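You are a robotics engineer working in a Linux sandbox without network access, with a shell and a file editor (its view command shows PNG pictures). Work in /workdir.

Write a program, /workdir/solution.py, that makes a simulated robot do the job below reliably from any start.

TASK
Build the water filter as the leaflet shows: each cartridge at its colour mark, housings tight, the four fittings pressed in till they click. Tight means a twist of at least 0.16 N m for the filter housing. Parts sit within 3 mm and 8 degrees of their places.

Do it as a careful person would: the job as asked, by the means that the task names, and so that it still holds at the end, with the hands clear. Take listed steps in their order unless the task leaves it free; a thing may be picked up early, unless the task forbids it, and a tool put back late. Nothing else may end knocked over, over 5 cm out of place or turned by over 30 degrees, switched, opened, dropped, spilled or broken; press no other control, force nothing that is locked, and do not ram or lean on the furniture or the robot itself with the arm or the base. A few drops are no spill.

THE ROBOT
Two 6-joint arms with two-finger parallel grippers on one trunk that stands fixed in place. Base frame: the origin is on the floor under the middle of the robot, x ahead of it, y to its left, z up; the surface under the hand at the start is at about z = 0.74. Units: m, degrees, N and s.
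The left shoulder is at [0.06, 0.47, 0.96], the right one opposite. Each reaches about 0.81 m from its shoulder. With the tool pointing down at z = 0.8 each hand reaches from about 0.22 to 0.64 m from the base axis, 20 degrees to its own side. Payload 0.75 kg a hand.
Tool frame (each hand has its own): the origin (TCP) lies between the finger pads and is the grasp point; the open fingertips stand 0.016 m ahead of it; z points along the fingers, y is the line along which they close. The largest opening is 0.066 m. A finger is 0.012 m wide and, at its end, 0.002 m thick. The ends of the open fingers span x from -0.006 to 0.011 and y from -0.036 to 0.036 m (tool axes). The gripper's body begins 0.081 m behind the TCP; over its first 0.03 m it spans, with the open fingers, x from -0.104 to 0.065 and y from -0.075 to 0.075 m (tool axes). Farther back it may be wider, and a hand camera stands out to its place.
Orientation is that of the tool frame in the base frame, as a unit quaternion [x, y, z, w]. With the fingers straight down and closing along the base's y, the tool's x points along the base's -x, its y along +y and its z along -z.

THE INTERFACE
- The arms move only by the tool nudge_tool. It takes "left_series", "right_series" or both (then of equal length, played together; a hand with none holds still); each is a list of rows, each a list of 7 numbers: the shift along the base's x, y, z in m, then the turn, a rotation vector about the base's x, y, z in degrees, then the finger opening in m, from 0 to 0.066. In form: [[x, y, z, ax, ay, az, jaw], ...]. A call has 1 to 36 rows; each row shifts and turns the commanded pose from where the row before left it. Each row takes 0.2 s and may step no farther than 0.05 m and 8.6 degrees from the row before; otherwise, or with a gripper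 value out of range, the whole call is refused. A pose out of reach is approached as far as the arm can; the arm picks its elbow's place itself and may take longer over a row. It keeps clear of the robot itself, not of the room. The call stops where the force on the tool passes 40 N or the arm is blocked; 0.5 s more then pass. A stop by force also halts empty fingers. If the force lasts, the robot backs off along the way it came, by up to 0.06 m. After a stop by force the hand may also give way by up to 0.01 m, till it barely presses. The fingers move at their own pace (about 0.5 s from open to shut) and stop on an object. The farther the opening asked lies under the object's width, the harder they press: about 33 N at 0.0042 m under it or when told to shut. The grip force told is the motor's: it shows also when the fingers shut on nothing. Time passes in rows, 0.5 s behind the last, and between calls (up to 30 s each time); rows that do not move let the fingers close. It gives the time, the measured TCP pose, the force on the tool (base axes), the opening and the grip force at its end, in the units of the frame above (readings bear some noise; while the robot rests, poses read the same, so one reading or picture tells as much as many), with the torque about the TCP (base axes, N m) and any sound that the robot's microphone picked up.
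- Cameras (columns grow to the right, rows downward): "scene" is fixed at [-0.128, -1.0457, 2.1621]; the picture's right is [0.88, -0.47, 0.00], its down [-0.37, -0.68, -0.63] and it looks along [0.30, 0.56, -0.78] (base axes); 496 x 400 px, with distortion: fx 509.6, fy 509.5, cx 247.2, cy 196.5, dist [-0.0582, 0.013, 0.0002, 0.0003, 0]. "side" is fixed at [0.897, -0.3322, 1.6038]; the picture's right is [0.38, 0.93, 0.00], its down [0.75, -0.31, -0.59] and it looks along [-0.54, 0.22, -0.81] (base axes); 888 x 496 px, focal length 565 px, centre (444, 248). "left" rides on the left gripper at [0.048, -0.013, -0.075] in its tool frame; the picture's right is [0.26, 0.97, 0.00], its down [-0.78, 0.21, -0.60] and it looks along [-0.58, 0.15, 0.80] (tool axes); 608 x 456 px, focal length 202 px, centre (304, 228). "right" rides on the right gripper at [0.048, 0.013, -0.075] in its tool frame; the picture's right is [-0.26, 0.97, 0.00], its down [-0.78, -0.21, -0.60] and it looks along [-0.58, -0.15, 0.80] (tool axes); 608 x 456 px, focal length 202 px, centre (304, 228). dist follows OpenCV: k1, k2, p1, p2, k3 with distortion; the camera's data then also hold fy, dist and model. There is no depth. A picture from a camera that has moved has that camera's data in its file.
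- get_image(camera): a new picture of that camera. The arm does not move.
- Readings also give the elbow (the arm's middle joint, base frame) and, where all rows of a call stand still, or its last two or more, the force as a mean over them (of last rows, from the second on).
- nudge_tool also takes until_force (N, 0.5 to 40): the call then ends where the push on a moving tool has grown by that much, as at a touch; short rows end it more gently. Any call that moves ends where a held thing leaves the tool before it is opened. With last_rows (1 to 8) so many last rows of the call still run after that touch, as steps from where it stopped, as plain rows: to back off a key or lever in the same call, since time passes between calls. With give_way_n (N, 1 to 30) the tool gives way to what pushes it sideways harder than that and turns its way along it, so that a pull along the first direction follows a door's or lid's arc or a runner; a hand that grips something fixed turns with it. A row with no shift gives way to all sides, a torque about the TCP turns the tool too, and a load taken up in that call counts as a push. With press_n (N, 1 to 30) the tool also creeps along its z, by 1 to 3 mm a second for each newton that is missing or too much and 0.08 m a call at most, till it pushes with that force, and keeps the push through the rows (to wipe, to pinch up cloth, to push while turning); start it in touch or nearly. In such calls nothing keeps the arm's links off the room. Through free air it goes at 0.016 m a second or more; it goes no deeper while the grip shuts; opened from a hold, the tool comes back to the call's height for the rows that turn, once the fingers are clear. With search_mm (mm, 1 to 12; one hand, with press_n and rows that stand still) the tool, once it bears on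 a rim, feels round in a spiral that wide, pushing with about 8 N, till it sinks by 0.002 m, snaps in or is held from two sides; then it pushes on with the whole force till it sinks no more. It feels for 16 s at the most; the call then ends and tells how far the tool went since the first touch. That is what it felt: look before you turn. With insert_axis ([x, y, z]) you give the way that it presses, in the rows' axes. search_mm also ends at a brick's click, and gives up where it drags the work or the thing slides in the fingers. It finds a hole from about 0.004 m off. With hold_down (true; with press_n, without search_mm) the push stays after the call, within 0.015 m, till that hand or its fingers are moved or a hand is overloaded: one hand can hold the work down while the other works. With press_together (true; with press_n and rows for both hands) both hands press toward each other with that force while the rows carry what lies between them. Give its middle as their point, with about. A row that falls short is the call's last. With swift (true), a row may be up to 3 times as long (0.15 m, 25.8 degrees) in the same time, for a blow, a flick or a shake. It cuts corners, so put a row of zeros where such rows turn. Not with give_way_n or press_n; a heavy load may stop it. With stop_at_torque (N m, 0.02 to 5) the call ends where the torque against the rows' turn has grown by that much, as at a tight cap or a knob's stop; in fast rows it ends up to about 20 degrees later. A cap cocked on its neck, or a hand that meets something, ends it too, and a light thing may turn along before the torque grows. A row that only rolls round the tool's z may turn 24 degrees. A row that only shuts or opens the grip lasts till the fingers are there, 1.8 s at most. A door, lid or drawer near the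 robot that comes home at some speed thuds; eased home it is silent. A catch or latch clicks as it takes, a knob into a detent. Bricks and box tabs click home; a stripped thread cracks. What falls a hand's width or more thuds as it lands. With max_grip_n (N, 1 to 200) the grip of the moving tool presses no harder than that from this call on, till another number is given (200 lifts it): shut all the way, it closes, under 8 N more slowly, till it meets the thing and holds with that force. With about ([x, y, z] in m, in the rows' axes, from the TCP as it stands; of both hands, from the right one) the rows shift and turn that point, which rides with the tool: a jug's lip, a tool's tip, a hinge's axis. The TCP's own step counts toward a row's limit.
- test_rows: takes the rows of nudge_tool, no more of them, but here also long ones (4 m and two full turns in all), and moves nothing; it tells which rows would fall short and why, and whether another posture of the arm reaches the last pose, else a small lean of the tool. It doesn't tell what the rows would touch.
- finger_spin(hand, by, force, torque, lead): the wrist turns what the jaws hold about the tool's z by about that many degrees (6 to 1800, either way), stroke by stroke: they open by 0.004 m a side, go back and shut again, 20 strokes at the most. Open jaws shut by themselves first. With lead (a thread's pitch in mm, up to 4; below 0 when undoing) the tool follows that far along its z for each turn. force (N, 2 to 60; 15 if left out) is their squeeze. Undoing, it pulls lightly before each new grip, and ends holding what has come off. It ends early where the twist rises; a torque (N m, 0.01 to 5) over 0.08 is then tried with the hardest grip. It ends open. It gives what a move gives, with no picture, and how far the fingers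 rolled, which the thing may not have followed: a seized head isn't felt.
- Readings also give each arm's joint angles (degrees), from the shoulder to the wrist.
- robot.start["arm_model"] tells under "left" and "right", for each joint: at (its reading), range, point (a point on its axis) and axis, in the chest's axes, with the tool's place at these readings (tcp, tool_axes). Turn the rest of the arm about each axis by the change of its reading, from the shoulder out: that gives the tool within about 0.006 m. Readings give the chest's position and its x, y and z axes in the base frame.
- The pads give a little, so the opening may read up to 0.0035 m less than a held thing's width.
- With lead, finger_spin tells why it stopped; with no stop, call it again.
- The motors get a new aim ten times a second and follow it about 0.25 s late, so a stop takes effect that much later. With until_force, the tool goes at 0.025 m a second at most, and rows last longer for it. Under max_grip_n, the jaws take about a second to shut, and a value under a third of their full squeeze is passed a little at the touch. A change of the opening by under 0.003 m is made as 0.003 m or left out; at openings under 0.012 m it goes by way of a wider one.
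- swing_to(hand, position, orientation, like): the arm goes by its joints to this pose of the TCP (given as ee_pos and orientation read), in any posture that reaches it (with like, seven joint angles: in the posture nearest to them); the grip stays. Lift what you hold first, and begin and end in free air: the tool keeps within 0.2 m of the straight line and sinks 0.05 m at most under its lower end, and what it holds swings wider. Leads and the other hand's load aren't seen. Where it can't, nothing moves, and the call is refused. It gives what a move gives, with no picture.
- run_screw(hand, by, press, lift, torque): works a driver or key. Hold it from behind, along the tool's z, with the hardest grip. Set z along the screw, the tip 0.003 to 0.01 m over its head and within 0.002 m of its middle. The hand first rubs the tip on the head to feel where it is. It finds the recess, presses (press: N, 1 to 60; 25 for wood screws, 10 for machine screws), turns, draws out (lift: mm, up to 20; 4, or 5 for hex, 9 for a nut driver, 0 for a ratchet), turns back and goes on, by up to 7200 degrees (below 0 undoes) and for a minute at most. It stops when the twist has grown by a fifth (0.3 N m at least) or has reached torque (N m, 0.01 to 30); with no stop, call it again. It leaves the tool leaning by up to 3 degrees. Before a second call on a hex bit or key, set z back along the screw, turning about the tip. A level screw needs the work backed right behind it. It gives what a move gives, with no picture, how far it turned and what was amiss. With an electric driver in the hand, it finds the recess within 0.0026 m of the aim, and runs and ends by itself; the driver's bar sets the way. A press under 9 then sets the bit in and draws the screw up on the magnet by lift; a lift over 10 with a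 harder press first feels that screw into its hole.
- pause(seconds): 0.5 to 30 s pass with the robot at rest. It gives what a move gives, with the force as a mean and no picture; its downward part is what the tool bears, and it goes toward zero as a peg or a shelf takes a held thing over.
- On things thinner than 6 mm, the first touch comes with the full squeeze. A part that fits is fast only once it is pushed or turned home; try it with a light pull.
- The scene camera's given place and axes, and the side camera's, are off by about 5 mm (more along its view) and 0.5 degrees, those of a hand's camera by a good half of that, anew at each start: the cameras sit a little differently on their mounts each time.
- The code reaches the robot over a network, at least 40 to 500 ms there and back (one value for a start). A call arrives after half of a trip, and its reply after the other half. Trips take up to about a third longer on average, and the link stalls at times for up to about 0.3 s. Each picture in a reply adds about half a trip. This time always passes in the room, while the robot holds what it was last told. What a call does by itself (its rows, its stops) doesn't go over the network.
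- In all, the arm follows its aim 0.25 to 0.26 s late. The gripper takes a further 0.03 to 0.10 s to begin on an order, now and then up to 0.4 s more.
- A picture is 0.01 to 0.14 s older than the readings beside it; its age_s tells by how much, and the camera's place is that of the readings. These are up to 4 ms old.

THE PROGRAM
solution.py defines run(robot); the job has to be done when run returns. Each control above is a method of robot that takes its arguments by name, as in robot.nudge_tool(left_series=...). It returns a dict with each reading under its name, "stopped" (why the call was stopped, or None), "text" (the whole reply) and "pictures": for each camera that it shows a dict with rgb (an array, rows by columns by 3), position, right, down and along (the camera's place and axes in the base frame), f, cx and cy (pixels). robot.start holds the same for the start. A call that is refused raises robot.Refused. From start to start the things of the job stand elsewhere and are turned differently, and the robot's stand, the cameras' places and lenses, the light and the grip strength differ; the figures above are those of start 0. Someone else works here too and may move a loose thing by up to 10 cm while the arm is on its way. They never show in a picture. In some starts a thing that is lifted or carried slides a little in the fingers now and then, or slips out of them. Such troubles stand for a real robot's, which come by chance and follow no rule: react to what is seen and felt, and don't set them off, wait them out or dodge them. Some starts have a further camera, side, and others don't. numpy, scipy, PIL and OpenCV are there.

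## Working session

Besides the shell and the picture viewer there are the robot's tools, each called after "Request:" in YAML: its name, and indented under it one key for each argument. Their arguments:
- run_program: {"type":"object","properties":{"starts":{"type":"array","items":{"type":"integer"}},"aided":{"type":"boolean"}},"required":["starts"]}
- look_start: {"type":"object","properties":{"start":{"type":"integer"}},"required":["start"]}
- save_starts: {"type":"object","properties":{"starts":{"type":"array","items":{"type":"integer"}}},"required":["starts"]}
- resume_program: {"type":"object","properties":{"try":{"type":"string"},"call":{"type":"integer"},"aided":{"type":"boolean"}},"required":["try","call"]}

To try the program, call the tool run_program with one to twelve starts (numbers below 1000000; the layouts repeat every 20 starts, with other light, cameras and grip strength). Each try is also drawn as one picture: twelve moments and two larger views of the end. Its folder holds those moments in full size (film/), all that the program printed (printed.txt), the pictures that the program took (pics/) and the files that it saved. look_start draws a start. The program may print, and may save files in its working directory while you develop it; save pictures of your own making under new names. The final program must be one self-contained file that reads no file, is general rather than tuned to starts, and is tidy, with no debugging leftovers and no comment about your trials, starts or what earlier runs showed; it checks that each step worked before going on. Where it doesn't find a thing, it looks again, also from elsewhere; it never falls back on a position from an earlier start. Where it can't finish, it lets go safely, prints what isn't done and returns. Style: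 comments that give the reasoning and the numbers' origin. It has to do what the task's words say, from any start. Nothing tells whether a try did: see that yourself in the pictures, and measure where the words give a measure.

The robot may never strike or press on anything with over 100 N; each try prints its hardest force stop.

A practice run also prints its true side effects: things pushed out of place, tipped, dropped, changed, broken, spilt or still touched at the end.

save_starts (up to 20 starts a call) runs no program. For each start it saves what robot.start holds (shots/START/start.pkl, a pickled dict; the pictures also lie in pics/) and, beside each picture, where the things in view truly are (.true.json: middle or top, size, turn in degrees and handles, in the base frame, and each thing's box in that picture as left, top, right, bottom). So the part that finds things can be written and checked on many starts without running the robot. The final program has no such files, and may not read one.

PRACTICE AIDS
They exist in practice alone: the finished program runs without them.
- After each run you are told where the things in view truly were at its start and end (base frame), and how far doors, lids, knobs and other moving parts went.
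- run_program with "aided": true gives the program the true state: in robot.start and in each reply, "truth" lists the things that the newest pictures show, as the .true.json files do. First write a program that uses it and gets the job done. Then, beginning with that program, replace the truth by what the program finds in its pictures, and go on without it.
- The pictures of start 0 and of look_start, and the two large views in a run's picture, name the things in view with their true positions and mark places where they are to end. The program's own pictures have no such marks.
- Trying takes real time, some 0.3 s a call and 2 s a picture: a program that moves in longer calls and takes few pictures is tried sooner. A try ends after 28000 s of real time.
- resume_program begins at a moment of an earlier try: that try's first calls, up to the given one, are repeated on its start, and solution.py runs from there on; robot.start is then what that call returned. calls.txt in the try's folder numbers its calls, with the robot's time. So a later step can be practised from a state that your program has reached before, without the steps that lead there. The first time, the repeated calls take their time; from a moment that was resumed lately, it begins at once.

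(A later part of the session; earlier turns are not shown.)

```bash
cd /workdir && cat src/h_skills.py src/i_job.py | head -c 29500
```

```text
# -------------------------------------------------------------------- skills
# Where a part that has met a rim is tried next (mm): the fits have about 1 mm of play, and the aim errs by as much.
TAPS = [(0, 0, 0), (0, 0, 0)] + [spin(turn(Z, k * 137.5 * DEG), 0.8 * np.sqrt(k) * X) for k in range(2, 12)]
# A housing stands on its thread 9 mm above the seal and is home after three turns.
THREAD, HOME = 9.0, 1080 * DEG


def travel(arm, tool):
    arm.follow(*way(arm.world, arm, arm.joints(tool)))


def aim(arm, spot, height=0.0, offset=0.0):
    """The tool pose that puts the held part so far above a spot."""
    return shift(height * Z + offset) @ spot.pose @ invert(arm.held)


def above(part, spot):
    return (place(part.pose) - place(spot.pose))[2]


def push(arm, tool, force, aside=0.0, **options):
    """Moves the held part to where it may touch, bearing down on it with this force, and perhaps aside."""
    arm.world.jolt(0.15)
    return arm.line(tool, 0.15, rest=2, free=False, bend=arm.bend(aside - force * Z, place(arm.part.pose)), **options)


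def inspect(arm):
    """Finds how the part sits in the fingers: about as it was taken, or slipped."""
    part, world = arm.part, arm.world
    if not arm.holds(part.kind.width[arm.row]):
        raise Trouble(f'the {part.kind.name} slipped out of the fingers')
    view = arm.look()
    pads, taken = arm.tool() @ shift(PAD + 10 * Z), arm.tool() @ arm.taken
    give = doubt(pads, taken, (0.5, 0.3, 0.5), (0.7, 1, 0.7))
    if part.kind is SEAL:                                               # it droops from the pinch
        pinch = axes(np.cross(pads[:3, 1], taken[:3, 2]), pads[:3, 1], taken[:3, 2], place(pads))
        give = doubt(pinch, taken, (2, 0.3, 0.6), (2.5, 2, 2))
    near = fit(world, [view], part, taken, give, (2.5, 1.2))
    far = fit(world, [view], part, taken, doubt(pads, taken, (4, 0.5, 4), (3, 10, 3)), (12, 6, 2.5, 1.2))
    # A free fit gains up to 0.13 by chance. Too little of the spout is in view to go by.
    if part.kind is not SPOUT and far[0] > max(near[0] + 0.15, 0.4 if part.kind is SEAL else 0.5):
        part.pose = far[1]
        arm.hold(part)
    elif part.kind is not SPOUT and near[0] > 0.25:
        part.pose, arm.held = near[1], invert(arm.tool()) @ near[1]
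    if part.kind is METER:
        arm.regard(read_dial(world, [view], part))


def let_go(arm, jaw, back):
    """Opens the fingers and draws them back."""
    arm.relax()
    arm.part = None
    arm.grip(jaw)
    tools = arm.tool() @ shift(-np.linspace(back, 0, 6)[:, None] * Z)
    arm.line(tools[np.argmax(slack(arm.joints(tools)) > -4 * DEG)], 0.5, rest=2)


def insert(arm, spot):
    """Lowers the held part into its fit. Where it stays on the rim it is lifted and tried a little aside."""
    for count, offset in enumerate(TAPS):
        arm.line(aim(arm, spot, spot.depth + 2.5, offset), rest=2)
        if count % 4 == 1:
            arm.world.jolt(0.5)
            inspect(arm)
        arm.settle(aim(arm, spot, spot.depth + 2.5, offset), 0.8)
        push(arm, aim(arm, spot, max(spot.depth - 7, 0), offset), 1.5)
        if above(arm.part, spot) < spot.depth - 3:
            inspect(arm)
            if above(arm.part, spot) < spot.depth - 2.5 and norm(place(arm.part.pose - spot.pose)[:2]) < 4:
                return
    arm.line(aim(arm, spot, spot.lift))
    raise Trouble(f'the {arm.part.kind.name} does not go in')


def lower(arm, spot):
    """Puts the held part down on the board or into a loose fit."""
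    if spot.depth:
        insert(arm, spot)
    if above(arm.part, spot) > 1.5:
        push(arm, aim(arm, spot), 1)


def press(arm, spot):
    """Pushes a fitting home, harder and harder till it clicks; that takes 12 to 18 N."""
    insert(arm, spot)
    for force in (5, 12, 18, 24, 30, 36):
        if push(arm, aim(arm, spot), force, may_stop=True) or arm.part.fitted:
            return


def hook(arm, spot):
    """Puts a seal over its neck like a tyre: the far side first, drawn against the neck, then the pinched side."""
    def at(out, height, tilt):
        return spot.tipped(aim(arm, spot), out, height, tilt)

    tilt = next((tilt for tilt in (18, 15) if slack(arm.joints(at(4, 15, tilt))) > -3 * DEG), spot.tilt)
    for deeper in range(3):
        arm.line(at(4, 15, tilt), rest=2)
        inspect(arm)
        arm.settle(at(4, 15, tilt), 1)
        push(arm, at(4, 0.135 * tilt - deeper, tilt), 0)                # two thirds of the far half are below the rim
        pull = 1.5 * place(at(0, 0, 0) - at(1, 0, 0))
        push(arm, at(0, -1.5, tilt), 2.5, pull)                         # the rim centres the flanks
        if norm(place(arm.tool() - at(0, 0, tilt))[:2]) < 5:            # else the pull has found no hold
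            push(arm, at(0, -4, 0), 2, pull)
            return
    raise Trouble('the seal does not go over the neck')


def tamp(arm, seat, force):
    """A seal can cock and jam on its way down; the fingertips, astride the neck, push it on."""
    tool = shift(place(seat.pose) + 12 * Z - carry(arm.tool(), FINGERTIP)) @ arm.tool()
    arm.grip(51)
    arm.line(shift(22 * Z) @ tool, rest=2)
    arm.settle(shift(22 * Z) @ tool, 1)
    arm.world.jolt(0.5)
    arm.line(tool, 0.15, rest=2, free=False, bend=arm.bend(-force * Z, place(seat.pose)))
    arm.line(shift(45 * Z) @ tool, rest=2)


def sweep(arm, seat, grasp, to, turned, pace, **options):
    """Turns the hand round a housing's axis to an azimuth; clockwise it sinks with the thread. Gives the angle gone."""
    def azimuth():
        return heading(invert(seat.pose) @ arm.tool() @ invert(grasp))

    start = azimuth()
    angles = np.linspace(start, to, int(abs(to - start) / (3 * DEG)) + 2)[1:]
    heights = THREAD * np.maximum(1 - (turned + np.maximum(start - angles, 0)) / HOME, 0)
    arm.follow(arm.joints(shift(heights[:, None] * Z) @ seat.pose @ turn(Z, angles) @ grasp), pace, free=False, **options)
    return start - azimuth()
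# ------------------------------------------------------------------- the job
PARK = np.array([0, -30, 115, 0, 80, 0]) * DEG
# The left hand's poses for a look round (the right hand's are mirrored): place, then in degrees the heading
# away from the arm's own, the lean from upright, and the roll. They vary so as to calibrate the arm.
SURVEY = [((20, 150, 230), 0, 5, 0), ((60, 90, 190), 20, 30, 0), ((40, 120, 210), -20, 15, 70), ((110, 60, 190), -25, 45, 0),
          ((210, 230, 220), 0, 25, -50), ((200, 360, 220), 10, 20, 20), ((30, 420, 200), 20, 10, -30), ((-10, 290, 200), 0, 10, 0)]
# Parts with telling colours are sought first, so that they are masked when the others are.
STOCK = [CARTRIDGES[2], *[PLUG] * 3, *[HOUSING] * 3, CARTRIDGES[1], *[SEAL] * 3, CARTRIDGES[0], WHEEL, ELBOW, METER, SPOUT]
SURE = 0.65                                                            # look-alikes reach a quality of 0.6 at most


def outlook(arm, at, swing, lean, roll):
    """A survey pose, drawn back towards the shoulder till it is in reach."""
    side = SIDES[arm.name]
    at = np.array(at) * [1, side, 1]
    away = unit((at - place(arm.base())) * [1, 1, 0])
    tools = (shift(at - np.arange(0, 300, 20)[:, None] * away) @ turn(Z, np.arctan2(away[1], away[0]) + side * swing * DEG)
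             @ turn(Y, np.pi - lean * DEG) @ turn(Z, side * roll * DEG))
    return tools[np.argmax(slack(arm.joints(tools)) > 0)]


def workspace(points, margin=0):
    return (np.abs(points[..., 0] - 160) < 240 + margin) & (np.abs(points[..., 1]) < 560 + margin)


class Job:
    def __init__(self, robot):
        fixed = [name for name in robot.start['pictures'] if name not in SIDES]
        pictures = [robot.start['pictures'][name] for name in fixed]
        for _ in range(3):
            stand, share = find_board([View(picture, camera_pose(picture)) for picture in pictures])
            if share > 0.4:
                break
            pictures = [robot.get_image(camera=name)['pictures'][name] for name in fixed]
        else:
            raise Trouble('the board is not in sight')
        self.world, self.faults = World(stand), (Trouble, robot.Refused)
        self.arms = [Arm(robot, name, self.world) for name in SIDES]

    def park(self, *arms):
        for arm in arms:
            if np.abs(arm.q - PARK).max() > 3 * DEG:
                travel(arm, arm.tool(PARK))

    def move(self, arm, tool):
        """One arm works at a time; the other waits in front of its shoulder."""
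        self.park(*[other for other in self.arms if other is not arm])
        travel(arm, tool)

    # -- finding the parts
    def survey(self):
        """Calibrates both arms and finds the leaflet, the marks and every part."""
        views, world = [], self.world
        for arm in self.arms:
            arm.sight_fingers(arm.look())
            arm.follow(np.linspace(arm.q, PARK, 30)[1:])
        for arm in self.arms:
            for pose in SURVEY:
                arm.follow(np.linspace(arm.q, arm.joints(outlook(arm, *pose)), 30)[1:])
                views.append(arm.look())
                arm.sight_fingers(views[-1])
            arm.follow(np.linspace(arm.q, PARK, 30)[1:])
        find_leaflet(world, views)
        for kind in STOCK:
            world.parts.append(Part(kind, shift(-999 * Z)))
            self.seek(world.parts[-1], views, zone=workspace)
        for part in world.parts:
            if part.quality < 0.9:
                self.seek(part, views, [part.pose], workspace)
            if part.quality < SURE:
                part.lost, part.misses = True, 2
        for part in world.parts:
            if part.lost:
                self.hunt(part)
        closer = islice(self.looks((MANIFOLD[0][0] - 30, 55, 0)), 5)
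        while not read_marks(world, views):
            views.append(next(closer, None))
            if not views[-1]:
                raise Trouble('the colour marks are not to be read')
        self.marks = read_marks(world, views)

    def looks(self, target, without=()):
        """Pictures of a point from above, each from another side."""
        for arm, tool in vantages(self.world, self.arms, np.array(target), without):
            self.move(arm, tool)
            yield arm.look()

    def seek(self, part, views, hints=(), zone=None):
        part.quality, part.pose, part.spread = find(self.world, views, part, hints, zone)
        if part.kind is METER:
            part.oriented = False
            part.pose = part.pose @ read_dial(self.world, views, part)
        if part.kind is SPOUT and part.pose[2, 2] > 0.95:                # a hole fixes its stem better than pictures do
            for holder in SPOUT_HOLDERS:
                pose = standing(self.world, holder, turn(Z, heading(part.pose)))
                if norm(place(pose - part.pose)) < 8:
                    pinned = doubt(pose, pose, (0.3, 0.3, 0.3), (0.7, 0.7, 10))
                    pose = fit(self.world, views, part, pose, pinned, (10, 5, 2.5, 1.2))[1]
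                    part.pose = standing(self.world, holder, turn(Z, heading(pose)))

    def confirm(self, part, view):
        """Whether the part is where it is thought to be; if so, its pose is refined."""
        if presence(self.world, view, part) < 0.3:
            return False
        spread = part.spread + doubt(shift(part.middle), part.pose, (1, 1, 0.2), (0.5, 0.5, 2))
        if part.kind is not SPOUT:                                      # chrome from the side misleads
            _, part.pose, part.spread = fit(self.world, [view], part, part.pose, spread, (5, 2.5, 1.2))
        if part.kind is METER:
            part.pose = part.pose @ read_dial(self.world, [view], part)
        return True

    def gone(self, part, view):
        """Whether a loose part ought to be in plain view and is not: someone may have put it in the hand's way."""
        return (not (part.fitted or part.verified or part.lost) and norm(part.middle - view.eye) < 280
                and view.sees(carry(part.pose, part.shape.skin), self.world, [part]).mean() > 0.6
                and colour_score([Evidence(view, self.world, part)], part.shape, part.pose[None])[0] < -0.2
                and presence(self.world, view, part) < 0.2)

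    def hunt(self, part, hints=()):
        """Looks for a part: from above where it was, then from more and more places, nearest first."""
        last, views = np.maximum(part.middle, (-np.inf, -np.inf, 0)), []

        def rounds():
            for arm, tool in sorted(((arm, outlook(arm, *pose)) for arm in self.arms for pose in SURVEY),
                                    key=lambda station: norm(place(station[1]) - last)):
                self.move(arm, tool)
                yield arm.look()

        hints = [part.pose, *hints]
        for view in chain(islice(self.looks(last, [part]), 2), rounds()):
            views.append(view)
            if len(views) in (2, 4, 8, 16):
                self.seek(part, views, hints, workspace)
                found = part.quality > SURE + 0.16 - 0.015 * len(views)
                if not found and (part.misses < 2 or len(views) == 16):
                    # In shade, or white on white, only an outline shows. That will do where the part is expected.
                    self.seek(part, views[:2], hints)
                    found = any(presence(self.world, view, part) > 0.3 for view in views[:2])
                if found:
                    part.lost, part.verified = False, True
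                    part.oriented |= part.kind is SPOUT
                    return
        part.lost = True
        raise Trouble(f'the {part.kind.name} is not to be found')

    # -- moving them
    def pick(self, arm, part, row):
        """Takes the part, unless the look from just above shows that the plan no longer fits."""
        kind = part.kind
        grasp = kind.grasps[row, grasp_costs(self.world, arm, part, Spot(part.pose))[row].argmin()]
        planned, back = part.pose @ grasp, shift(-kind.back[row] * Z)
        arm.jaw, arm.row = kind.jaw[row], row
        self.move(arm, planned @ back)
        view = arm.look()
        if not (self.confirm(part, view) or part.verified):
            return self.hunt(part)
        for other in self.world.parts:
            if other is not part and self.gone(other, view):
                return self.hunt(other)
        tool = part.pose @ grasp
        change = difference(tool, planned)
        if norm(change[:3]) > 6 or norm(change[3:]) > 8 * DEG:
            return
        arm.settle(tool @ back, 2.5)
        arm.line(tool, rest=2)
        arm.settle(tool, 1.4, 1)
        arm.grip(0)
        arm.send(max_grip_n=200)
        part.verified = False
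        # The jaws centre a part between them; a seal also rolls till the pinch is on its diameter.
        miss = place(arm.tool() - tool)
        part.pose = shift(miss * [1, 1, 0] if kind is SEAL else miss @ tool[:3, 1] * tool[:3, 1]) @ part.pose
        arm.hold(part)
        lifted = shift(28 * Z) @ arm.tool()
        if arm.holds(kind.width[row]):
            arm.line(lifted, 0.4, rest=2)
            arm.settle(lifted, 9, 1)                                    # a stem can jam in its hole
        if norm(place(lifted - arm.tool())) > 14:
            let_go(arm, kind.jaw[row], kind.back[row])
            part.lost, part.misses = True, part.misses + 1
            raise Trouble(f'the {kind.name} does not come with the hand')
        inspect(arm)

    def hover(self, arm, spot):
        """Carries the held part above a spot. Gives whether it can be put there the way it now sits in the hand."""
        for _ in range(3):
            costs = placing_costs(self.world, arm, spot)
            if np.isinf(costs.min()):
                break
            miss = difference(arm.part.pose, shift(spot.lift * Z) @ spot.pose)
            if np.isfinite(costs[0]) and norm(miss[:3]) < 8 and norm(miss[3:]) < 10 * DEG:
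                arm.settle(aim(arm, spot, spot.lift), 3)
                return True
            arm.regard(invert(arm.part.kind.symmetry[costs.argmin()]))
            self.move(arm, aim(arm, spot, spot.lift))
            inspect(arm)
        return False

    def put(self, arm, spot, skill):
        part = arm.part
        skill(arm, spot)
        let_go(arm, part.kind.jaw[arm.row], part.kind.back[arm.row])
        part.pose = spot.pose if spot.world else resting(self.world, part.shape, spot.pose)
        part.spread = doubt(part.pose, part.pose, (1.5, 1.5, 1), (3, 3, 5))

    def bring(self, part, goal, skill, patience=2):
        """Takes a part to its goal, by stopovers if need be, and puts it in with the skill. Plans anew after each step."""
        spots, enough = [goal], 8
        for _ in range(20):
            upright = part.pose[2, 2] > 0.9 and not any(arm.part for arm in self.arms)
            if part.lost or (upright and not part.verified and not part.oriented):
                self.hunt(part)
            try:
                enough, arm, row, spots = route(self.world, self.arms, part, goal, spots[:-1], enough + 1)
            except Blocked:
                if not patience or any(arm.part for arm in self.arms):
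                    raise
                self.make_room(part, goal, patience - 1)
                continue
            if not arm.part:
                self.pick(arm, part, row)
            elif self.hover(arm, spots[0]):
                spot = spots.pop(0)
                final = spot is goal and (part.oriented or skill is lower)
                self.put(arm, spot, skill if final else lower)
                if final:
                    return arm
        raise Trouble(f'the {part.kind.name} does not get to its place')

    def possible(self, part, goal, without):
        """Whether the part could be brought to its goal if some others were gone."""
        parts, self.world.parts = self.world.parts, [other for other in self.world.parts if other not in without]
        try:
            return bool(route(self.world, self.arms, part, goal, enough=40))
        except Blocked:
            return False
        finally:
            self.world.parts = parts

    def effort(self, part, goal):
        """The cost of bringing a part in one go; where that cannot be, a high one."""
        here, there = (np.array([grasp_costs(self.world, arm, part, spot).min(1) for arm in self.arms])
                       for spot in (Spot(part.pose), goal))
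        return goal.cost + min((here + there).min(), 30 + here.min())

    def make_room(self, part, goal, patience):
        """Puts aside a loose part that keeps this one from its goal."""
        near = sorted((other for other in self.world.parts if other is not part and not other.fitted),
                      key=lambda other: norm(other.middle - [part.middle, place(goal.pose)]).min() - other.shape.radius)[:4]
        for count, other in enumerate(near):
            if self.possible(part, goal, near[:count + 1]):
                home = other.pose
                for spot in sorted(islice(stopovers(self.world, other), 40), key=lambda spot: self.effort(other, spot))[:12]:
                    other.pose = spot.pose
                    helps = self.possible(part, goal, near[:count])
                    other.pose = home
                    if helps:
                        return self.bring(other, spot, lower, patience)
        raise Blocked(f'no room to bring the {part.kind.name} to its place')

    def recover(self):
        """After trouble: a part that is still held is put down, to be taken anew, and a hand near the work backs off."""
        for arm in self.arms:
            part, arm.rows = arm.part, []
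            arm.reset_aim()
            if part and not part.fitted and arm.holds(part.kind.width[arm.row]):
                spot = min(islice(stopovers(self.world, part), 80),
                           key=lambda spot: spot.cost + spot.depth / 4 + placing_costs(self.world, arm, spot).min())
                if not self.hover(arm, spot):
                    raise Trouble(f'no place to put down the {part.kind.name}')
                self.put(arm, spot, lower)
            elif part or arm.clearance(arm.tool()[None], arm.width, [], 20)[0] < 12:
                let_go(arm, arm.width + 14, 45)
                if part and not part.fitted:
                    part.lost, part.misses = True, part.misses + 1

    def persist(self, action, *arguments):
        """Tries something up to five times."""
        for attempt in range(5):
            try:
                if attempt:
                    self.recover()
                return action(*arguments)
            except self.faults as trouble:
                last = trouble
        raise last

    # -- the steps
    def check(self, arm, part, seat):
        """Makes sure by pictures that the part is on its seat. A seal may hang askew at the top of the neck."""
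        def seated():
            return norm(part.middle - carry(seat.pose, part.shape.middle)) < 5 and abs(part.pose[2, 2]) > 0.98

        def glance():
            self.seek(part, [arm.look()], [seat.pose, *askew])
            return part.quality > 0.3 and seated()

        askew = [seat.pose @ yaw @ shift(up * Z) @ turn(Y, tilt * DEG)
                 for yaw in TURNS[::3] for up, tilt in ((16, 20), (14, 9)) if part.kind is SEAL]
        if glance():
            return
        for force in (4, 10) * (part.kind is SEAL):
            if part.quality < 0.5 or abs(part.pose[2, 2]) > 0.96:       # else one side is still on the rim
                tamp(arm, seat, force)
                if glance():
                    return
        part.pose = seat.pose
        self.hunt(part, askew)
        if not seated():
            raise Trouble(f'the {part.kind.name} does not sit right')

    def install(self, part, goal, skill):
        """Brings a part to its place and makes sure that it sits there. A seal drops from the rim to the deck."""
        seat = Spot(shift((DECK - NECK_TOP) * Z) @ goal.local, world=self.world) if skill is hook else goal
        if not part.fitted:
            arm = self.bring(part, goal, skill)
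            part.pose = seat.pose
            if skill is press and not part.fitted:
                raise Trouble(f'the {part.kind.name} did not click')
            if skill is not press and part.kind is not HOUSING:
                self.check(arm, part, seat)
        part.pose, part.fitted = seat.pose, True

    def screw(self, housing, neck):
        """Turns a housing on in brisk strokes, and for the last part in short steps, till it is tight.

        The twist reads up to 0.17 N m from the wrist's friction alone, and 0.34 N m and more against the stop.
        A light grip then slips before the manifold is dragged round.
        """
        world, seat = self.world, Spot(shift(neck + 40 * Z), world=self.world)
        arm, grasp, longest = best_stroke(world, self.arms, seat)
        start = shift(THREAD * max(1 - housing.turned / HOME, 0) * Z) @ seat.pose @ grasp
        arm.jaw, short, strained = OPEN, 7 * DEG, 0
        self.move(arm, start @ shift(-50 * Z))
        arm.look()
        arm.line(start, rest=2)
        while strained < 3:
            if housing.turned > HOME + 500 * DEG:
                raise Trouble('the housing does not get tight')
            azimuth = min(longest / 2, max(HOME - housing.turned, 25 * DEG))
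            sweep(arm, seat, grasp, azimuth, housing.turned, 1, rest=2)
            world.jolt(0.3)
            arm.look()
            arm.grip(0)
            while strained < 3 and azimuth > short / 2 - longest / 2:
                left = HOME - 25 * DEG - housing.turned
                brisk = left > short
                azimuth = max(azimuth - max(left, short), -longest / 2)
                housing.turned += sweep(arm, seat, grasp, azimuth, housing.turned, 1 if brisk else 0.3, rest=1 if brisk else 2,
                                        bend=arm.bend(-2 * Z, place(seat.pose)), max_grip_n=200 if brisk else 20)
                if not arm.holds(52):
                    raise Trouble('the fingers missed the housing')
                strained = strained + 1 if arm.twist > 0.28 and not brisk else 0
            arm.relax()
            arm.grip(OPEN)
        housing.pose, housing.tight = seat.pose, True
        let_go(arm, OPEN, 50)
        world.jolt(2)
        next(self.looks(carry(world.manifold, np.array([*SOCKETS['meter'], DECK]))))

    def steps(self):
        """The leaflet's steps in their order: kind of part, spot and skill. The middle neck is the hardest to get at."""
        def spot(at, z, lift, depth, yaw=0, tilt=0):
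            return Spot(shift((*at[:2], z)) @ turn(Z, yaw * DEG), lift, depth, world=self.world, tilt=tilt)

        necks, marks = ([row[k] for k in (1, 0, 2)] for row in (NECKS, self.marks))
        return ([(SEAL, spot(neck, NECK_TOP, 17, 0, tilt=12), hook) for neck in necks]
                + [(mark, spot(neck, 36, 32, 22), lower) for neck, mark in zip(necks, marks)]
                + [(PLUG, spot(neck, 108, 22, 12), lower) for neck in necks]
                + [(HOUSING, spot(neck, 40 + THREAD, 92, 5.4), lower) for neck in necks]
                + [(ELBOW, spot(SOCKETS['elbow'], 31.6, 26, 16, 180), press), (METER, spot(SOCKETS['meter'], 31.6, 26, 16), press),
                   (SPOUT, spot(SOCKETS['spout'], 31, 26, 16, -90), press), (WHEEL, spot(SOCKETS['wheel'], 40, 23, 13), press)])

    def do(self, kind, goal, skill):
        loose = [part for part in self.world.parts if part.kind is kind and not part.fitted]
        if loose:
            part = min(loose, key=lambda part: self.effort(part, goal))
            self.persist(self.install, part, goal, skill)
            if kind is HOUSING:
                self.persist(self.screw, part, place(goal.local) * [1, 1, 0])

    def retire(self):
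        """Leaves the hands empty and clear of the work. A part for which no place is found goes straight down."""
        if any(arm.part for arm in self.arms):
            with suppress(*self.faults):
                self.persist(self.recover)
        for arm in self.arms:
            with suppress(*self.faults):
                if arm.part:
                    arm.line(aim(arm, Spot(resting(self.world, arm.part.shape, arm.part.pose))), may_stop=True, until_force=15)
                    let_go(arm, arm.width + 14, 45)
                self.persist(self.park, arm)


def run(robot):
    job = None
    try:
        job = Job(robot)
        job.survey()
        steps = job.steps()
        for step in steps + steps[-len(FITTINGS):]:                     # again for a fitting that has been knocked loose
            job.do(*step)
    except (Trouble, robot.Refused) as trouble:
        print(f'Stopped: {trouble}.')
    undone = list(STOCK)
    if job:
        job.retire()
        for part in job.world.parts:
            if part.fitted and part.tight:
                undone.remove(part.kind)
    print('Not done: ' + ', '.join(kind.name for kind in undone) if undone else 'The filter is built.')
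```

```bash
cd /workdir && cat src/h_skills.py src/i_job.py | tail -c +29501
```

```text
(no output)
```

```bash
cd /workdir && cat src/d_parts.py
```

```text
# ----------------------------------------------------------------- the parts
OPEN = 66.0
# The hand as balls (x, y, z, radius) in the tool frame, from its outline in the other hand's pictures. A
# finger's y counts from its inner face. The bulky balls include some 5 mm to spare.
FINGER = np.array([(x, y, z, r) for z, y, r, xs in (
    (15, 1, 1, (-0.5, 4, 8.5)), (9, 2.3, 2.3, (-2.5, 3, 8)), (1, 4, 4, (-3, 2, 7)), (-9, 6.5, 6, (-5, 1, 7)),
    (-22, 10, 9, (-7, 6)), (-40, 14.5, 12.5, (-11, 10)), (-62, 18, 15, (-16, 10))) for x in xs])
PALM = np.array([(x, y, -97, 27) for x in (-10, 3) for y in (-58, -30, 0, 30, 58)]
                + [(-50, 0, -108, 36), (-80, 0, -108, 34), (0, 0, -140, 42), (0, 0, -195, 44)])
PAD = np.array([3.0, 0, 0])                                            # the pads' centre line passes here
FINGERTIP = np.array([3.4, 0, 16])
TURNS = turn(Z, np.arange(24) * 15 * DEG)
SIDEWAYS, UPSIDE_DOWN = turn(Y, np.pi / 2), turn(Y, np.pi)


def hand_balls(tools, jaw, side=0):
    """Centres and radii of the balls for tool poses and jaw openings. The camera sits off to one side."""
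    balls = np.vstack([FINGER, FINGER * [1, -1, 1, 1], PALM, (46, -13 * side, -83, 25)])
    opening = np.r_[[0.5] * len(FINGER), [-0.5] * len(FINGER), [0] * (len(PALM) + 1)]
    centres = balls[:, :3] + np.multiply.outer(jaw, opening[:, None] * Y)
    return carry(tools, centres), balls[:, 3]


class Kind:
    """A kind of part: its shape, the poses it can rest in, and a table of the ways to take it.

    Grasps are tool poses in the part's frame; those that differ only by the part's symmetry share a row.
    """

    def __init__(self, name, shape, rests, symmetry=TURNS, holders=()):
        self.name, self.shape, self.rests, self.symmetry, self.holders = name, shape, rests, symmetry, holders
        self.rows = []
        # Points that tell two poses apart: the ends of the axis, and one beside it unless the part is round.
        self.round = norm(shape.middle[:2]) < 1
        self.marks = np.array([0 * Z, shape.height * Z, shape.middle * [2.5, 2.5, 1]])

    def add(self, rows):
        """Rows are (grasp, width, opening, way back till the fingers are clear, cost)."""
        self.rows += rows
        grasps, self.width, self.jaw, self.back, self.cost = map(np.array, zip(*self.rows))
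        self.grasps = self.symmetry @ grasps[:, None]
        return self

    def handle(self, width, frame, half, heights, depths, turns=TURNS[:1], weight=0.0, cost=0.0):
        """Adds grasps across a stretch of a frame's z: at these heights, so far towards the fingertips, at any lean.

        A short line of contact costs more, and so does a heavy part's lever: either lets it pivot in the pads.
        """
        stretch = carry(frame, np.linspace(-half, half, 41)[:, None] * Z)
        rows = []
        for height, depth, lean, azimuth in product(heights, depths, range(0, 360, 15), turns):
            grasp = frame @ shift(height * Z) @ azimuth @ turn(Y, lean * DEG) @ shift(-PAD - depth * Z)
            x, _, z = carry(invert(grasp), stretch).T
            touch = (z < 15.5) & (z > -14) & (x < 10) & (x > np.maximum(-2 - (15 - z) / 3, -7))
            length = touch.mean() * 2 * half
            if length > min(7, half):
                lever = norm(stretch[touch].mean(0) - self.shape.middle)
                back = np.clip(22 - carry(invert(grasp), self.shape.skin)[:, 2].min(), 35, 75)
                rows.append((grasp, width, min(width + 14, OPEN), back,
                             cost + (10 / length) ** 2 + weight * ((lever / 20) ** 2 + depth / 9) + (depth / 13) ** 6))
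        grasps, _, jaw, back, _ = map(np.array, zip(*rows))
        fits = np.ones(len(rows), bool)
        for share, opening, room in ((0, width, -0.7), (0, jaw, 2), (0.25, jaw, 2), (0.5, jaw, 2), (0.75, jaw, 2)):
            centres, radii = hand_balls(grasps @ shift(-share * back[:, None] * Z), opening)
            fits &= (self.shape.distance(centres) - radii).min(1) > room
        return self.add([row for row, good in zip(rows, fits) if good])


def wall_grasp(lean, side):
    """A seal is pinched by the upper 4.5 mm of its wall, so that the rest can go over a neck.

    It centres itself on the pinch, which lies towards the lower corner of a leaning fingertip.
    """
    corner = 5 * np.sin(lean * DEG)
    tip = shift((0.85 * corner, 25.7 * side, 3.5 + abs(corner))) @ turn(Y, np.pi - lean * DEG)
    return tip @ shift(-FINGERTIP), 4, 12, 35, 0


# Sizes are from the outlines in close pictures. A rest comes with the cost of leaving the part so, or None.
# A holder is a hole for a stem: x, y, the height of the tip in it, and of its rim. A socket's catch holds a stem up.
PLUG_HOLDERS = [(0, y, 0, 10.4) for y in (190, 255.5, 321)]
FITTING_HOLDERS = [(10, -195.5, 0, 16), (45, -290, 0, 16)] + [(*SOCKETS[name], 33, 47.6) for name in ('elbow', 'meter')]
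SPOUT_HOLDERS = [(190, -305, 0, 16), (*SOCKETS['spout'], 33, 47)]
UPRIGHT, PORT = TURNS[0], shift(31 * Z) @ SIDEWAYS

SEAL = Kind('seal', Shape([disc('black', 28, 0, 8, bore=24)]), [(UPRIGHT, 0)])
SEAL.add([wall_grasp(lean, side) for lean in range(-60, 61, 15) for side in (1, -1)])

CARTRIDGES = [Kind(colour + ' cartridge', Shape([disc(colour, 19, 0, 84, (1.5, 1.5), 6.2)], 8),
                   [(UPRIGHT, 0), (SIDEWAYS, None)], np.concatenate([TURNS, shift(84 * Z) @ UPSIDE_DOWN @ TURNS])
                   ).handle(38, shift(42 * Z), 40, (0, 12, 24), (0, 9), weight=0.6) for colour in ('white', 'black', 'orange')]

PLUG = Kind('plug', Shape([disc('blue', 5.8, 0, 13, (1.2, 0)), disc('blue', 13, 12, 24, (0, 1.5))], 4),
            [(UPRIGHT, 4), (UPSIDE_DOWN, 0), (SIDEWAYS, 3), (turn(Y, 56 * DEG), None)], holders=PLUG_HOLDERS)
PLUG.handle(26, shift(17.3 * Z), 5.3, (0,), (3, 9)).handle(26, shift(17.3 * Z), 5.3, (-2,), (12.5,))
PLUG.handle(11.6, shift(6.5 * Z), 5.5, (-2,), (12,), cost=1)

HOUSING = Kind('housing', Shape([disc('collar', 28, 0, 16, bore=26), disc('clear', 26, 16, 98, (0, 4))], 8),
               [(UPRIGHT, 0), (UPSIDE_DOWN, None), (turn(Y, 91.3 * DEG), 8)])
HOUSING.handle(52, shift(55 * Z), 39, (-19, -7, 5, 17, 27), (0, 9), weight=0.6)

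ELBOW = Kind('elbow', Shape([disc('white', 3.8, 0, 17, (1, 0)), disc('white', 8, 16, 41, (0, 2.3)),
                             disc('white', 8, 0, 22, (0, 1.3), pose=PORT), disc('blue', 6, 21, 25, pose=PORT)], 3.5),
             [(SIDEWAYS @ TURNS[6], 0), (SIDEWAYS @ TURNS[18], 0), (UPRIGHT, None)], TURNS[:1], FITTING_HOLDERS)
# The fingertips stay 3 mm above the elbow's shoulder, or they would shut on the socket under it.
ELBOW.handle(16, shift(27.5 * Z), 11.5, (2,), (8, 11), TURNS[::12])
ELBOW.handle(33, shift((8.5, 0, 31)), 6, (0,), (6, 10, 12.5), TURNS[6::12])
ELBOW.handle(16, PORT @ shift(15 * Z), 7, (2,), (11,), TURNS[5:8], cost=2).handle(7.6, shift(8 * Z), 7, (-1,), (11,), TURNS, cost=2)

METER = Kind('meter', Shape([disc('brass', 3.8, 0, 17, (1.2, 0)), disc('chrome', 6, 16, 22), disc('chrome', 15, 21, 34),
                             disc('chrome', 16, 33.5, 36, (0, 1)), disc('dial', 14.2, 36, 36.1)], 3.5),
             [(UPRIGHT, 10), (UPSIDE_DOWN, 0), (turn(Y, 86 * DEG), 4)], TURNS[:1], FITTING_HOLDERS)
METER.handle(32, shift(28.5 * Z), 7.5, (0,), (3, 10), TURNS).handle(7.6, shift(8 * Z), 7, (-1,), (10,), TURNS[::2], cost=2)

WHEEL = Kind('handwheel', Shape([disc('black', 15, 0, 20, (0, 3.3)), disc('blue', 6, 20, 20.1)], 4),
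             [(UPRIGHT, 0), (UPSIDE_DOWN, 0), (SIDEWAYS, 4)])
WHEEL.handle(30, shift(8.5 * Z), 8.5, (3,), (7, 11))

ARCH = [(0, 38), (0, 112), (2.2, 123), (8.4, 132), (17.6, 138.3), (31.5, 141), (45.4, 138.3), (54.6, 132), (60.8, 123), (63, 106)]
SPOUT = Kind('spout', Shape([disc('chrome', 5.3, 0, 17, (1, 0)), disc('chrome', 9, 16, 42, (0, 4))] + bend('chrome', 5, ARCH), 6),
             [(UPRIGHT, None), (SIDEWAYS @ TURNS[6], 12), (SIDEWAYS @ TURNS[18], 12)], TURNS[:1], SPOUT_HOLDERS)
# Chrome slides in the pads at about the force that clicks it in, so the spout is held just above its shoulder.
# The fingertips flex and squeeze a thin tube out; they are only used where the ground leaves no choice.
SPOUT.handle(10, shift(77 * Z), 35, (-20,), (3,), TURNS).handle(10, shift(77 * Z), 35, (-20,), (10,), TURNS, cost=5)
FITTINGS = ELBOW, METER, SPOUT, WHEEL


class Thing:
    def __init__(self, shape, pose):
        self.shape, self.pose = shape, pose

    @property
    def middle(self):
        return carry(self.pose, self.shape.middle)


class Part(Thing):
    def __init__(self, kind, pose):
        super().__init__(kind.shape, pose)
        self.kind, self.spread, self.quality = kind, np.eye(6), -1.0
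        self.lost = self.verified = self.fitted = False
        self.misses = 0                                                 # how often it was not where it seemed to be
        self.oriented = kind not in (METER, SPOUT)                      # their turn takes a look from above
        self.turned, self.tight = 0.0, kind is not HOUSING              # how far a housing is screwed on


def fixtures():
    """What stands on the manifold, and what on the board."""
    def upright(at, *pieces):
        return Thing(Shape(pieces, 20), shift((*at[:2], 0)))
    return ([upright(at, disc('white', 23, DECK, NECK_TOP, bore=19.8), disc('white', 5.8, DECK, 58)) for at in NECKS]
            + [upright(SOCKETS[name], disc('white', radius, DECK, 47.5, bore=radius - 5))
               for name, radius in (('elbow', 9.1), ('meter', 9.1), ('spout', 10.5))]
            + [upright(SOCKETS['wheel'], disc('white', 12, DECK, 40), disc('brass', 4, 39, 53))],
            [upright(at, disc('board', 26, 0, 10)) for at in SEALS]
            + [upright(at, disc('board', 12.5 if at in PLUG_HOLDERS else 11, 0, at[3], bore=6))
               for at in PLUG_HOLDERS + FITTING_HOLDERS + SPOUT_HOLDERS if not at[2]])


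def slab(points, corners, radius, top):
    """A lower bound of the distance from a block with round corners."""
    low, high = np.array(corners)
    x, y = (np.abs(points[..., k] - (low[k] + high[k]) / 2) - (high[k] - low[k]) / 2 + radius for k in (0, 1))
    side = np.hypot(np.maximum(x, 0), np.maximum(y, 0)) + np.minimum(np.maximum(x, y), 0) - radius
    return np.maximum(side, points[..., 2] - top)


class World:
    """Everything that a hand or a part can run into, in the work frame."""

    def __init__(self, stand):
        self.stand, self.parts, self.rng = stand, [], np.random.default_rng(0)
        self.riders, self.stands = fixtures()
        self.fixtures = self.riders + self.stands
        self.manifold, self.slip, self.slip_spread = np.eye(4), np.zeros(3), np.zeros((3, 3))
        self.jolt(0.1)
        self.leaflet = shift((330, -12, TABLE)) @ turn(Y, LEAFLET[2])      # its lower edge's middle, till it is seen

    def slide(self, slip):
        """Gives the manifold, with all that is fitted to it, another shift (x, y) and turn."""
        pose = shift((*slip[:2], 0)) @ about(PIVOT, Z, slip[2])
        for thing in self.riders + [part for part in self.parts if part.fitted]:
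            thing.pose = pose @ invert(self.manifold) @ thing.pose
        self.manifold, self.slip = pose, slip

    def jolt(self, by):
        """The manifold may have slipped by about so much."""
        self.slip_spread = self.slip_spread + np.diag([by, by, by / 120]) ** 2

    def loosen(self, point):
        """After a pop: the fitting next to this point has come out of its catch."""
        fittings = [part for part in self.parts if part.fitted and part.kind in FITTINGS]
        if fittings:
            min(fittings, key=lambda part: part.shape.distance(carry(invert(part.pose), point[None]))[0]).fitted = False

    def block(self, points, top=DECK):
        return slab(carry(invert(self.manifold), points), MANIFOLD, 24.5, top)

    def floor(self, points):
        """The height of what lies under points: table, board, a seal's pedestal or the manifold."""
        pedestal = np.min([norm((points - at)[..., :2]) for at in SEALS], axis=0) < 26
        return np.select([self.block(points, np.inf) < 0, pedestal, slab(points, BOARD, 0, np.inf) < 0], [DECK, 10, 0], TABLE)

    def ground(self, points):
        """Table, board, manifold, the robot's bench, the leaflet that leans back behind the manifold, the wall."""
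        x, y, z = np.moveaxis(points, -1, 0)
        bench = np.maximum(x - self.stand[0, 3] - 195, z - self.stand[2, 3] - 835)
        behind, across, up = np.moveaxis(carry(invert(self.leaflet), points), -1, 0)
        leaflet = np.max([-behind, np.abs(across) - LEAFLET[0] / 2, up - LEAFLET[1]], axis=0) - 1
        return np.min([z - TABLE, slab(points, BOARD, 0, 0), self.block(points), bench, leaflet, 700 - y], axis=0)

    def distance(self, points, radii=0.0, without=(), limit=20.0, ground=0.0):
        """How far balls are from everything, up to the limit. The ground counts as so much farther off."""
        radii = np.broadcast_to(radii, points.shape[:-1]).ravel()
        flat = points.reshape(-1, 3)
        gap = np.minimum(self.ground(flat) - radii + ground, limit)
        low = np.nonzero(flat[:, 2] - radii < 200 + limit)[0]
        x, y = flat[low, 0], flat[low, 1]
        reach = radii[low] + limit
        for thing in self.fixtures + self.parts:
            if thing not in without:
                middle = thing.middle
                near = low[(x - middle[0]) ** 2 + (y - middle[1]) ** 2 < (reach + thing.shape.radius) ** 2]
                near = near[flat[near, 2] - radii[near] < middle[2] + thing.shape.radius + limit]
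                if len(near):
                    gap[near] = np.minimum(gap[near], thing.shape.distance(carry(invert(thing.pose), flat[near])) - radii[near])
        return gap.reshape(points.shape[:-1])
```

```bash
cd /workdir && cat src/f_plan.py
```

```text
# ------------------------------------------------------------------ planning
class Blocked(Trouble):
    """There is no room for a part or the hand that takes it."""


class Spot:
    """A pose for a part; given a world, in the frame of its manifold.

    The part goes there straight down from lift above; the last depth of that way is a close fit. A seal
    also has to be tipped there, by at least so many degrees.
    """

    def __init__(self, pose, lift=28.0, depth=0.0, cost=0.0, world=None, tilt=0):
        self.local, self.lift, self.depth, self.cost, self.world, self.tilt = pose, lift, depth, cost, world, tilt

    @property
    def pose(self):
        return self.world.manifold @ self.local if self.world else self.local

    def tipped(self, tools, out, height, tilt):
        """Tool poses that hold a seal here, tipped down on the side away from the fingers, shifted that way, and raised."""
        far = unit(place(self.pose - tools @ shift(FINGERTIP)) * [1, 1, 0])
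        return shift(out * far + height * Z) @ about(place(self.pose), np.cross(Z, far), tilt * DEG) @ tools

    def hand_cost(self, world, arm, tools, jaw, back, part, leeway=0.0):
        cost = hand_cost(world, arm, tools, jaw, back, self.lift, [part], leeway)
        if self.tilt:
            cost += hand_cost(world, arm, self.tipped(tools, 2, 0, self.tilt), jaw, 0, self.lift, [part], leeway) / 2
        return cost


def hand_cost(world, arm, tools, jaw, back, lift, without, leeway=0.0):
    """What speaks against tool poses that are also backed off along the fingers and lifted; inf if one cannot be.

    Leeway gives up so many mm, and twice as many degrees, of the room that a plan keeps in hand.
    """
    shape = tools.shape[:-2]
    tools, jaw, back = tools.reshape(-1, 4, 4), np.broadcast_to(jaw, shape).ravel(), np.broadcast_to(back, shape).ravel()
    cost = np.full(len(tools), np.inf)
    left = np.nonzero(tools[:, 2, 2] < 0.1)[0]
    if len(left):
        left = left[slack(arm.joints(tools[left])) > -2 * leeway * DEG]
    if len(left):
        retreat = shift(-back[left, None] * Z)
        q = arm.joints(np.stack([tools[left], tools[left] @ retreat, shift(lift * Z) @ tools[left]]))
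        room, swing = slack(q).min(0) + 2 * leeway * DEG, np.nan_to_num(np.abs(q - q[0])).max((0, 2))
        cost[left] = np.where((room > 0) & (swing < 45 * DEG), (6 / (np.maximum(room, 0) / DEG + 4)) ** 2 + swing ** 2, np.inf)
        cost[left] += 0.5 * (1 + tools[left, 2, 2]) + 0.05 * q[0, :, 5] ** 2
    for share in (0, 0.3, 0.65, 1):
        left = np.nonzero(np.isfinite(cost))[0]
        if len(left):
            gap = arm.clearance(tools[left] @ shift(-share * back[left, None] * Z), jaw[left], without, 10) + leeway
            cost[left] += np.where(gap > 1, (1 if share == 0 else 0.3) * (5 / (np.maximum(gap, 1) + 1)) ** 2, np.inf)
    return cost.reshape(shape)


def grasp_costs(world, arm, part, spot):
    kind = part.kind
    return kind.cost[:, None] / 2 + spot.hand_cost(world, arm, spot.pose @ kind.grasps, kind.jaw[:, None], kind.back[:, None], part)


def placing_costs(world, arm, spot):
    """The same for the part that the arm holds, for each of its symmetric twins."""
    kind = arm.part.kind
    tools = spot.pose @ kind.symmetry @ invert(arm.held)
    return spot.hand_cost(world, arm, tools, kind.jaw[arm.row], kind.back[arm.row], arm.part, 1.5)


def resting(world, shape, poses):
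    """These poses, lowered till the shape touches the floor."""
    points = carry(poses, shape.feet)
    return shift((world.floor(points) - points[..., 2]).max(-1)[..., None] * Z) @ poses


def holder_spot(world, holder, yaw):
    x, y, tip, rim = holder
    return Spot(shift((x, y, tip)) @ yaw, rim - tip + 12, rim - tip, 2, world if tip else None)


def stopovers(world, part):
    """Endless free places where a part can be left, to be taken anew."""
    kind, rng = part.kind, world.rng
    rests = [rest for rest in kind.rests if rest[1] is not None]
    for _ in range(20000):
        yaw = turn(Z, rng.uniform(0, 2 * np.pi))
        if kind.holders and (not rests or rng.random() < 0.3):
            spot = holder_spot(world, kind.holders[rng.integers(len(kind.holders))], yaw)
            points = carry(spot.pose, kind.shape.skin[kind.shape.skin[:, 2] > spot.depth + 10])
        else:
            attitude, cost = rests[rng.integers(len(rests))]
            at = rng.uniform(np.array(BOARD[0]) + 40, np.array(BOARD[1]) - 40)
            pose = resting(world, kind.shape, shift((*at, 0)) @ yaw @ attitude @ rng.choice(TURNS[:24 if kind.round else 1])
                           @ shift(-kind.shape.middle))
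            drop = 6 * (kind.shape.radius < 30 and rng.random() < 0.15)    # for a small part held from below
            spot, points = Spot(shift(drop * Z) @ pose, cost=cost + drop), carry(pose, kind.shape.skin)
            if world.block(points, np.inf).min() < 15 or slab(points, BOARD, 0, np.inf).max() > -15:
                continue
        if world.distance(points, without=[part], ground=50).min() > 8:
            yield spot


def route(world, arms, part, goal, known=(), enough=8.0):
    """The cheapest chain of transfers to the goal: its cost, the first arm and grasp row, and the spots.

    Stopovers are drawn till a chain is good enough; what counts as good grows with their number.
    """
    def table(spot):
        return np.array([grasp_costs(world, arm, part, spot).min(1) for arm in arms])

    holder = next((arm for arm in arms if arm.part is part), None)
    here, tables, hops, spots, first = table(Spot(part.pose)), [], np.zeros((0, 0)), [], []
    if not (holder or np.isfinite(here).any()):
        raise Blocked(f'no room to grasp the {part.kind.name}')
    for spot in islice(chain([goal], known, stopovers(world, part)), 250):
        spots.append(spot)
        tables.append(table(spot))
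        if not np.isfinite(tables[0]).any():
            break
        first.append(placing_costs(world, holder, spot).min() if holder else (here + tables[-1]).min())
        hops = np.pad(hops, (0, 1))
        hops[-1] = hops[:, -1] = (np.array(tables) + tables[-1]).min((1, 2))
        rest, onward = dijkstra(hops + [3 + spot.cost for spot in spots], indices=0, return_predecessors=True)
        total = rest + first
        if total.min() < enough + 0.35 * len(spots):
            order = [total.argmin()]
            arm, row = np.unravel_index((here + tables[order[0]]).argmin(), here.shape)
            while order[-1]:
                order.append(onward[order[-1]])
            return total.min(), holder or arms[arm], row, [spots[k] for k in order]
    raise Blocked(f'no way to carry the {part.kind.name} to its place')


def vantages(world, arms, target, without):
    """Arms and tool poses from which a hand camera looks down on a point: the best first, then from other sides."""
    leans = turn(Y, np.pi - np.arange(0, 61, 15) * DEG)[:, None, None]
    tools = (shift(target) @ TURNS[::2, None, None, None] @ leans @ TURNS[::6, None]
             @ shift([(-35, 0, -distance) for distance in (95, 130, 170)])).reshape(-1, 4, 4)
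    tools = tools[place(tools)[:, 2] > 120]                             # above parts whose place is not known
    sights = place(tools @ MOUNTS['left']) - target
    rays = unit(sights)
    hidden = world.distance(target + rays[:, None] * np.arange(30, 160, 10)[:, None], 0, without).min(1) < 5
    costs = np.array([0.3 * hand_cost(world, arm, tools, OPEN, 0, 0, []) + np.abs(arm.joints(tools) - arm.q) @ LEVERS / 1000
                      for arm in arms]) + 5 * hidden + 4 * (1 - rays[:, 2]) + norm(sights) / 60
    costs = np.nan_to_num(costs, nan=np.inf, posinf=np.inf)
    while np.isfinite(costs.min()):
        k, best = np.unravel_index(costs.argmin(), costs.shape)
        yield arms[k], tools[best]
        costs += 4 * (rays @ rays[best] > 0.85)


def best_stroke(world, arms, seat):
    """The arm, the grasp in the middle of the stroke, and the angle of the longest easy turn of a housing."""
    step, count = 7.5 * DEG, 48
    grasps = (turn(Z, step * np.arange(count)) @ shift(np.array([62, 80])[:, None] * Z)[:, None, None]
              @ turn(Y, np.pi - np.arange(-75, 76, 5) * DEG)[:, None] @ shift(-PAD)).reshape(-1, count, 4, 4)
    options = []
    for arm in arms:
        tools = shift(4.5 * Z) @ seat.pose @ grasps
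        costs, q = hand_cost(world, arm, tools, OPEN, 0, 4.5, []), arm.joints(tools)
        costs[np.abs(q - np.roll(q, 1, 1)).max(2) > 17 * DEG] = np.inf    # the wrist would flip
        worst = hand_cost(world, arm, tools, OPEN, 50, 0, [])
        for half in range(1, 15):
            worst = np.max([worst, np.roll(costs, half, 1), np.roll(costs, -half, 1)], axis=0)
            options.append((40 / half + worst.min(), arm, grasps.reshape(-1, 4, 4)[worst.argmin()], 2 * half * step))
    cost, *stroke = min(options, key=lambda option: option[0])
    if np.isinf(cost):
        raise Blocked('no room to turn the housing')
    return stroke


def way(world, arm, goal):
    """Joint positions that take the hand, with the part it holds, to the goal: up as far as needed, over, down.

    Where the hand is hemmed in, it first goes straight up or back.
    """
    if np.isnan(goal).any():
        raise Trouble(f'out of the {arm.name} arm\'s reach')
    raises = np.array([(0, -up, fold, 0, 0, 0) for up, fold in
                       ((0, 0), (5, 0), (10, 0), (10, 8), (17, 2), (20, 14), (27, 4), (36, 22), (45, 10))]) * DEG
    best, part = (np.inf, None), arm.part
    starts = arm.joints(np.array([shift(50 * Z) @ arm.tool(), arm.tool() @ shift(-50 * Z)]))
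    pairs = sorted(product(raises, raises), key=lambda pair: -pair[0][1] - pair[1][1])
    for start, (first, last) in product([arm.q, *starts[slack(starts) > -4 * DEG]], pairs):
        if start is not arm.q and best[0] < 8:
            break
        corners = [arm.q, start, np.clip(start + first, LOW, HIGH), np.clip(goal + last, LOW, HIGH), goal]
        path = np.vstack([arm.q] + [np.linspace(a, b, int(np.abs(b - a) @ LEVERS / 22) + 2)[1:]
                                    for a, b in zip(corners, corners[1:])])
        tools = arm.tool(path)
        gap = arm.clearance(tools, arm.width if part else arm.jaw, [part], 22)
        if part:
            points = carry(tools @ arm.held, part.shape.skin[::3])
            gap = np.minimum(gap, world.distance(points, without=[part], limit=22).min(1))
        # Fast moves stray by some millimetres and cut corners, so the room asked for grows away from the ends.
        gone = np.r_[0, np.cumsum(np.abs(np.diff(path, axis=0)) @ LEVERS)]
        wanted = np.minimum(np.minimum(gap[0] + 0.15 * gone, gap[-1] + 0.15 * (gone[-1] - gone)) - 2, 20)
        lack = (wanted - gap).max() + 100 * (gap.min() < min(gap[0], gap[-1], 3) - 1)
        if lack < best[0]:
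            best = lack, path[1:]
        if lack <= 0:
            break
    if best[0] > 100:
        raise Trouble('no free way for the arm')
    return best[1], 1.0 if best[0] <= 0 else 0.4
```

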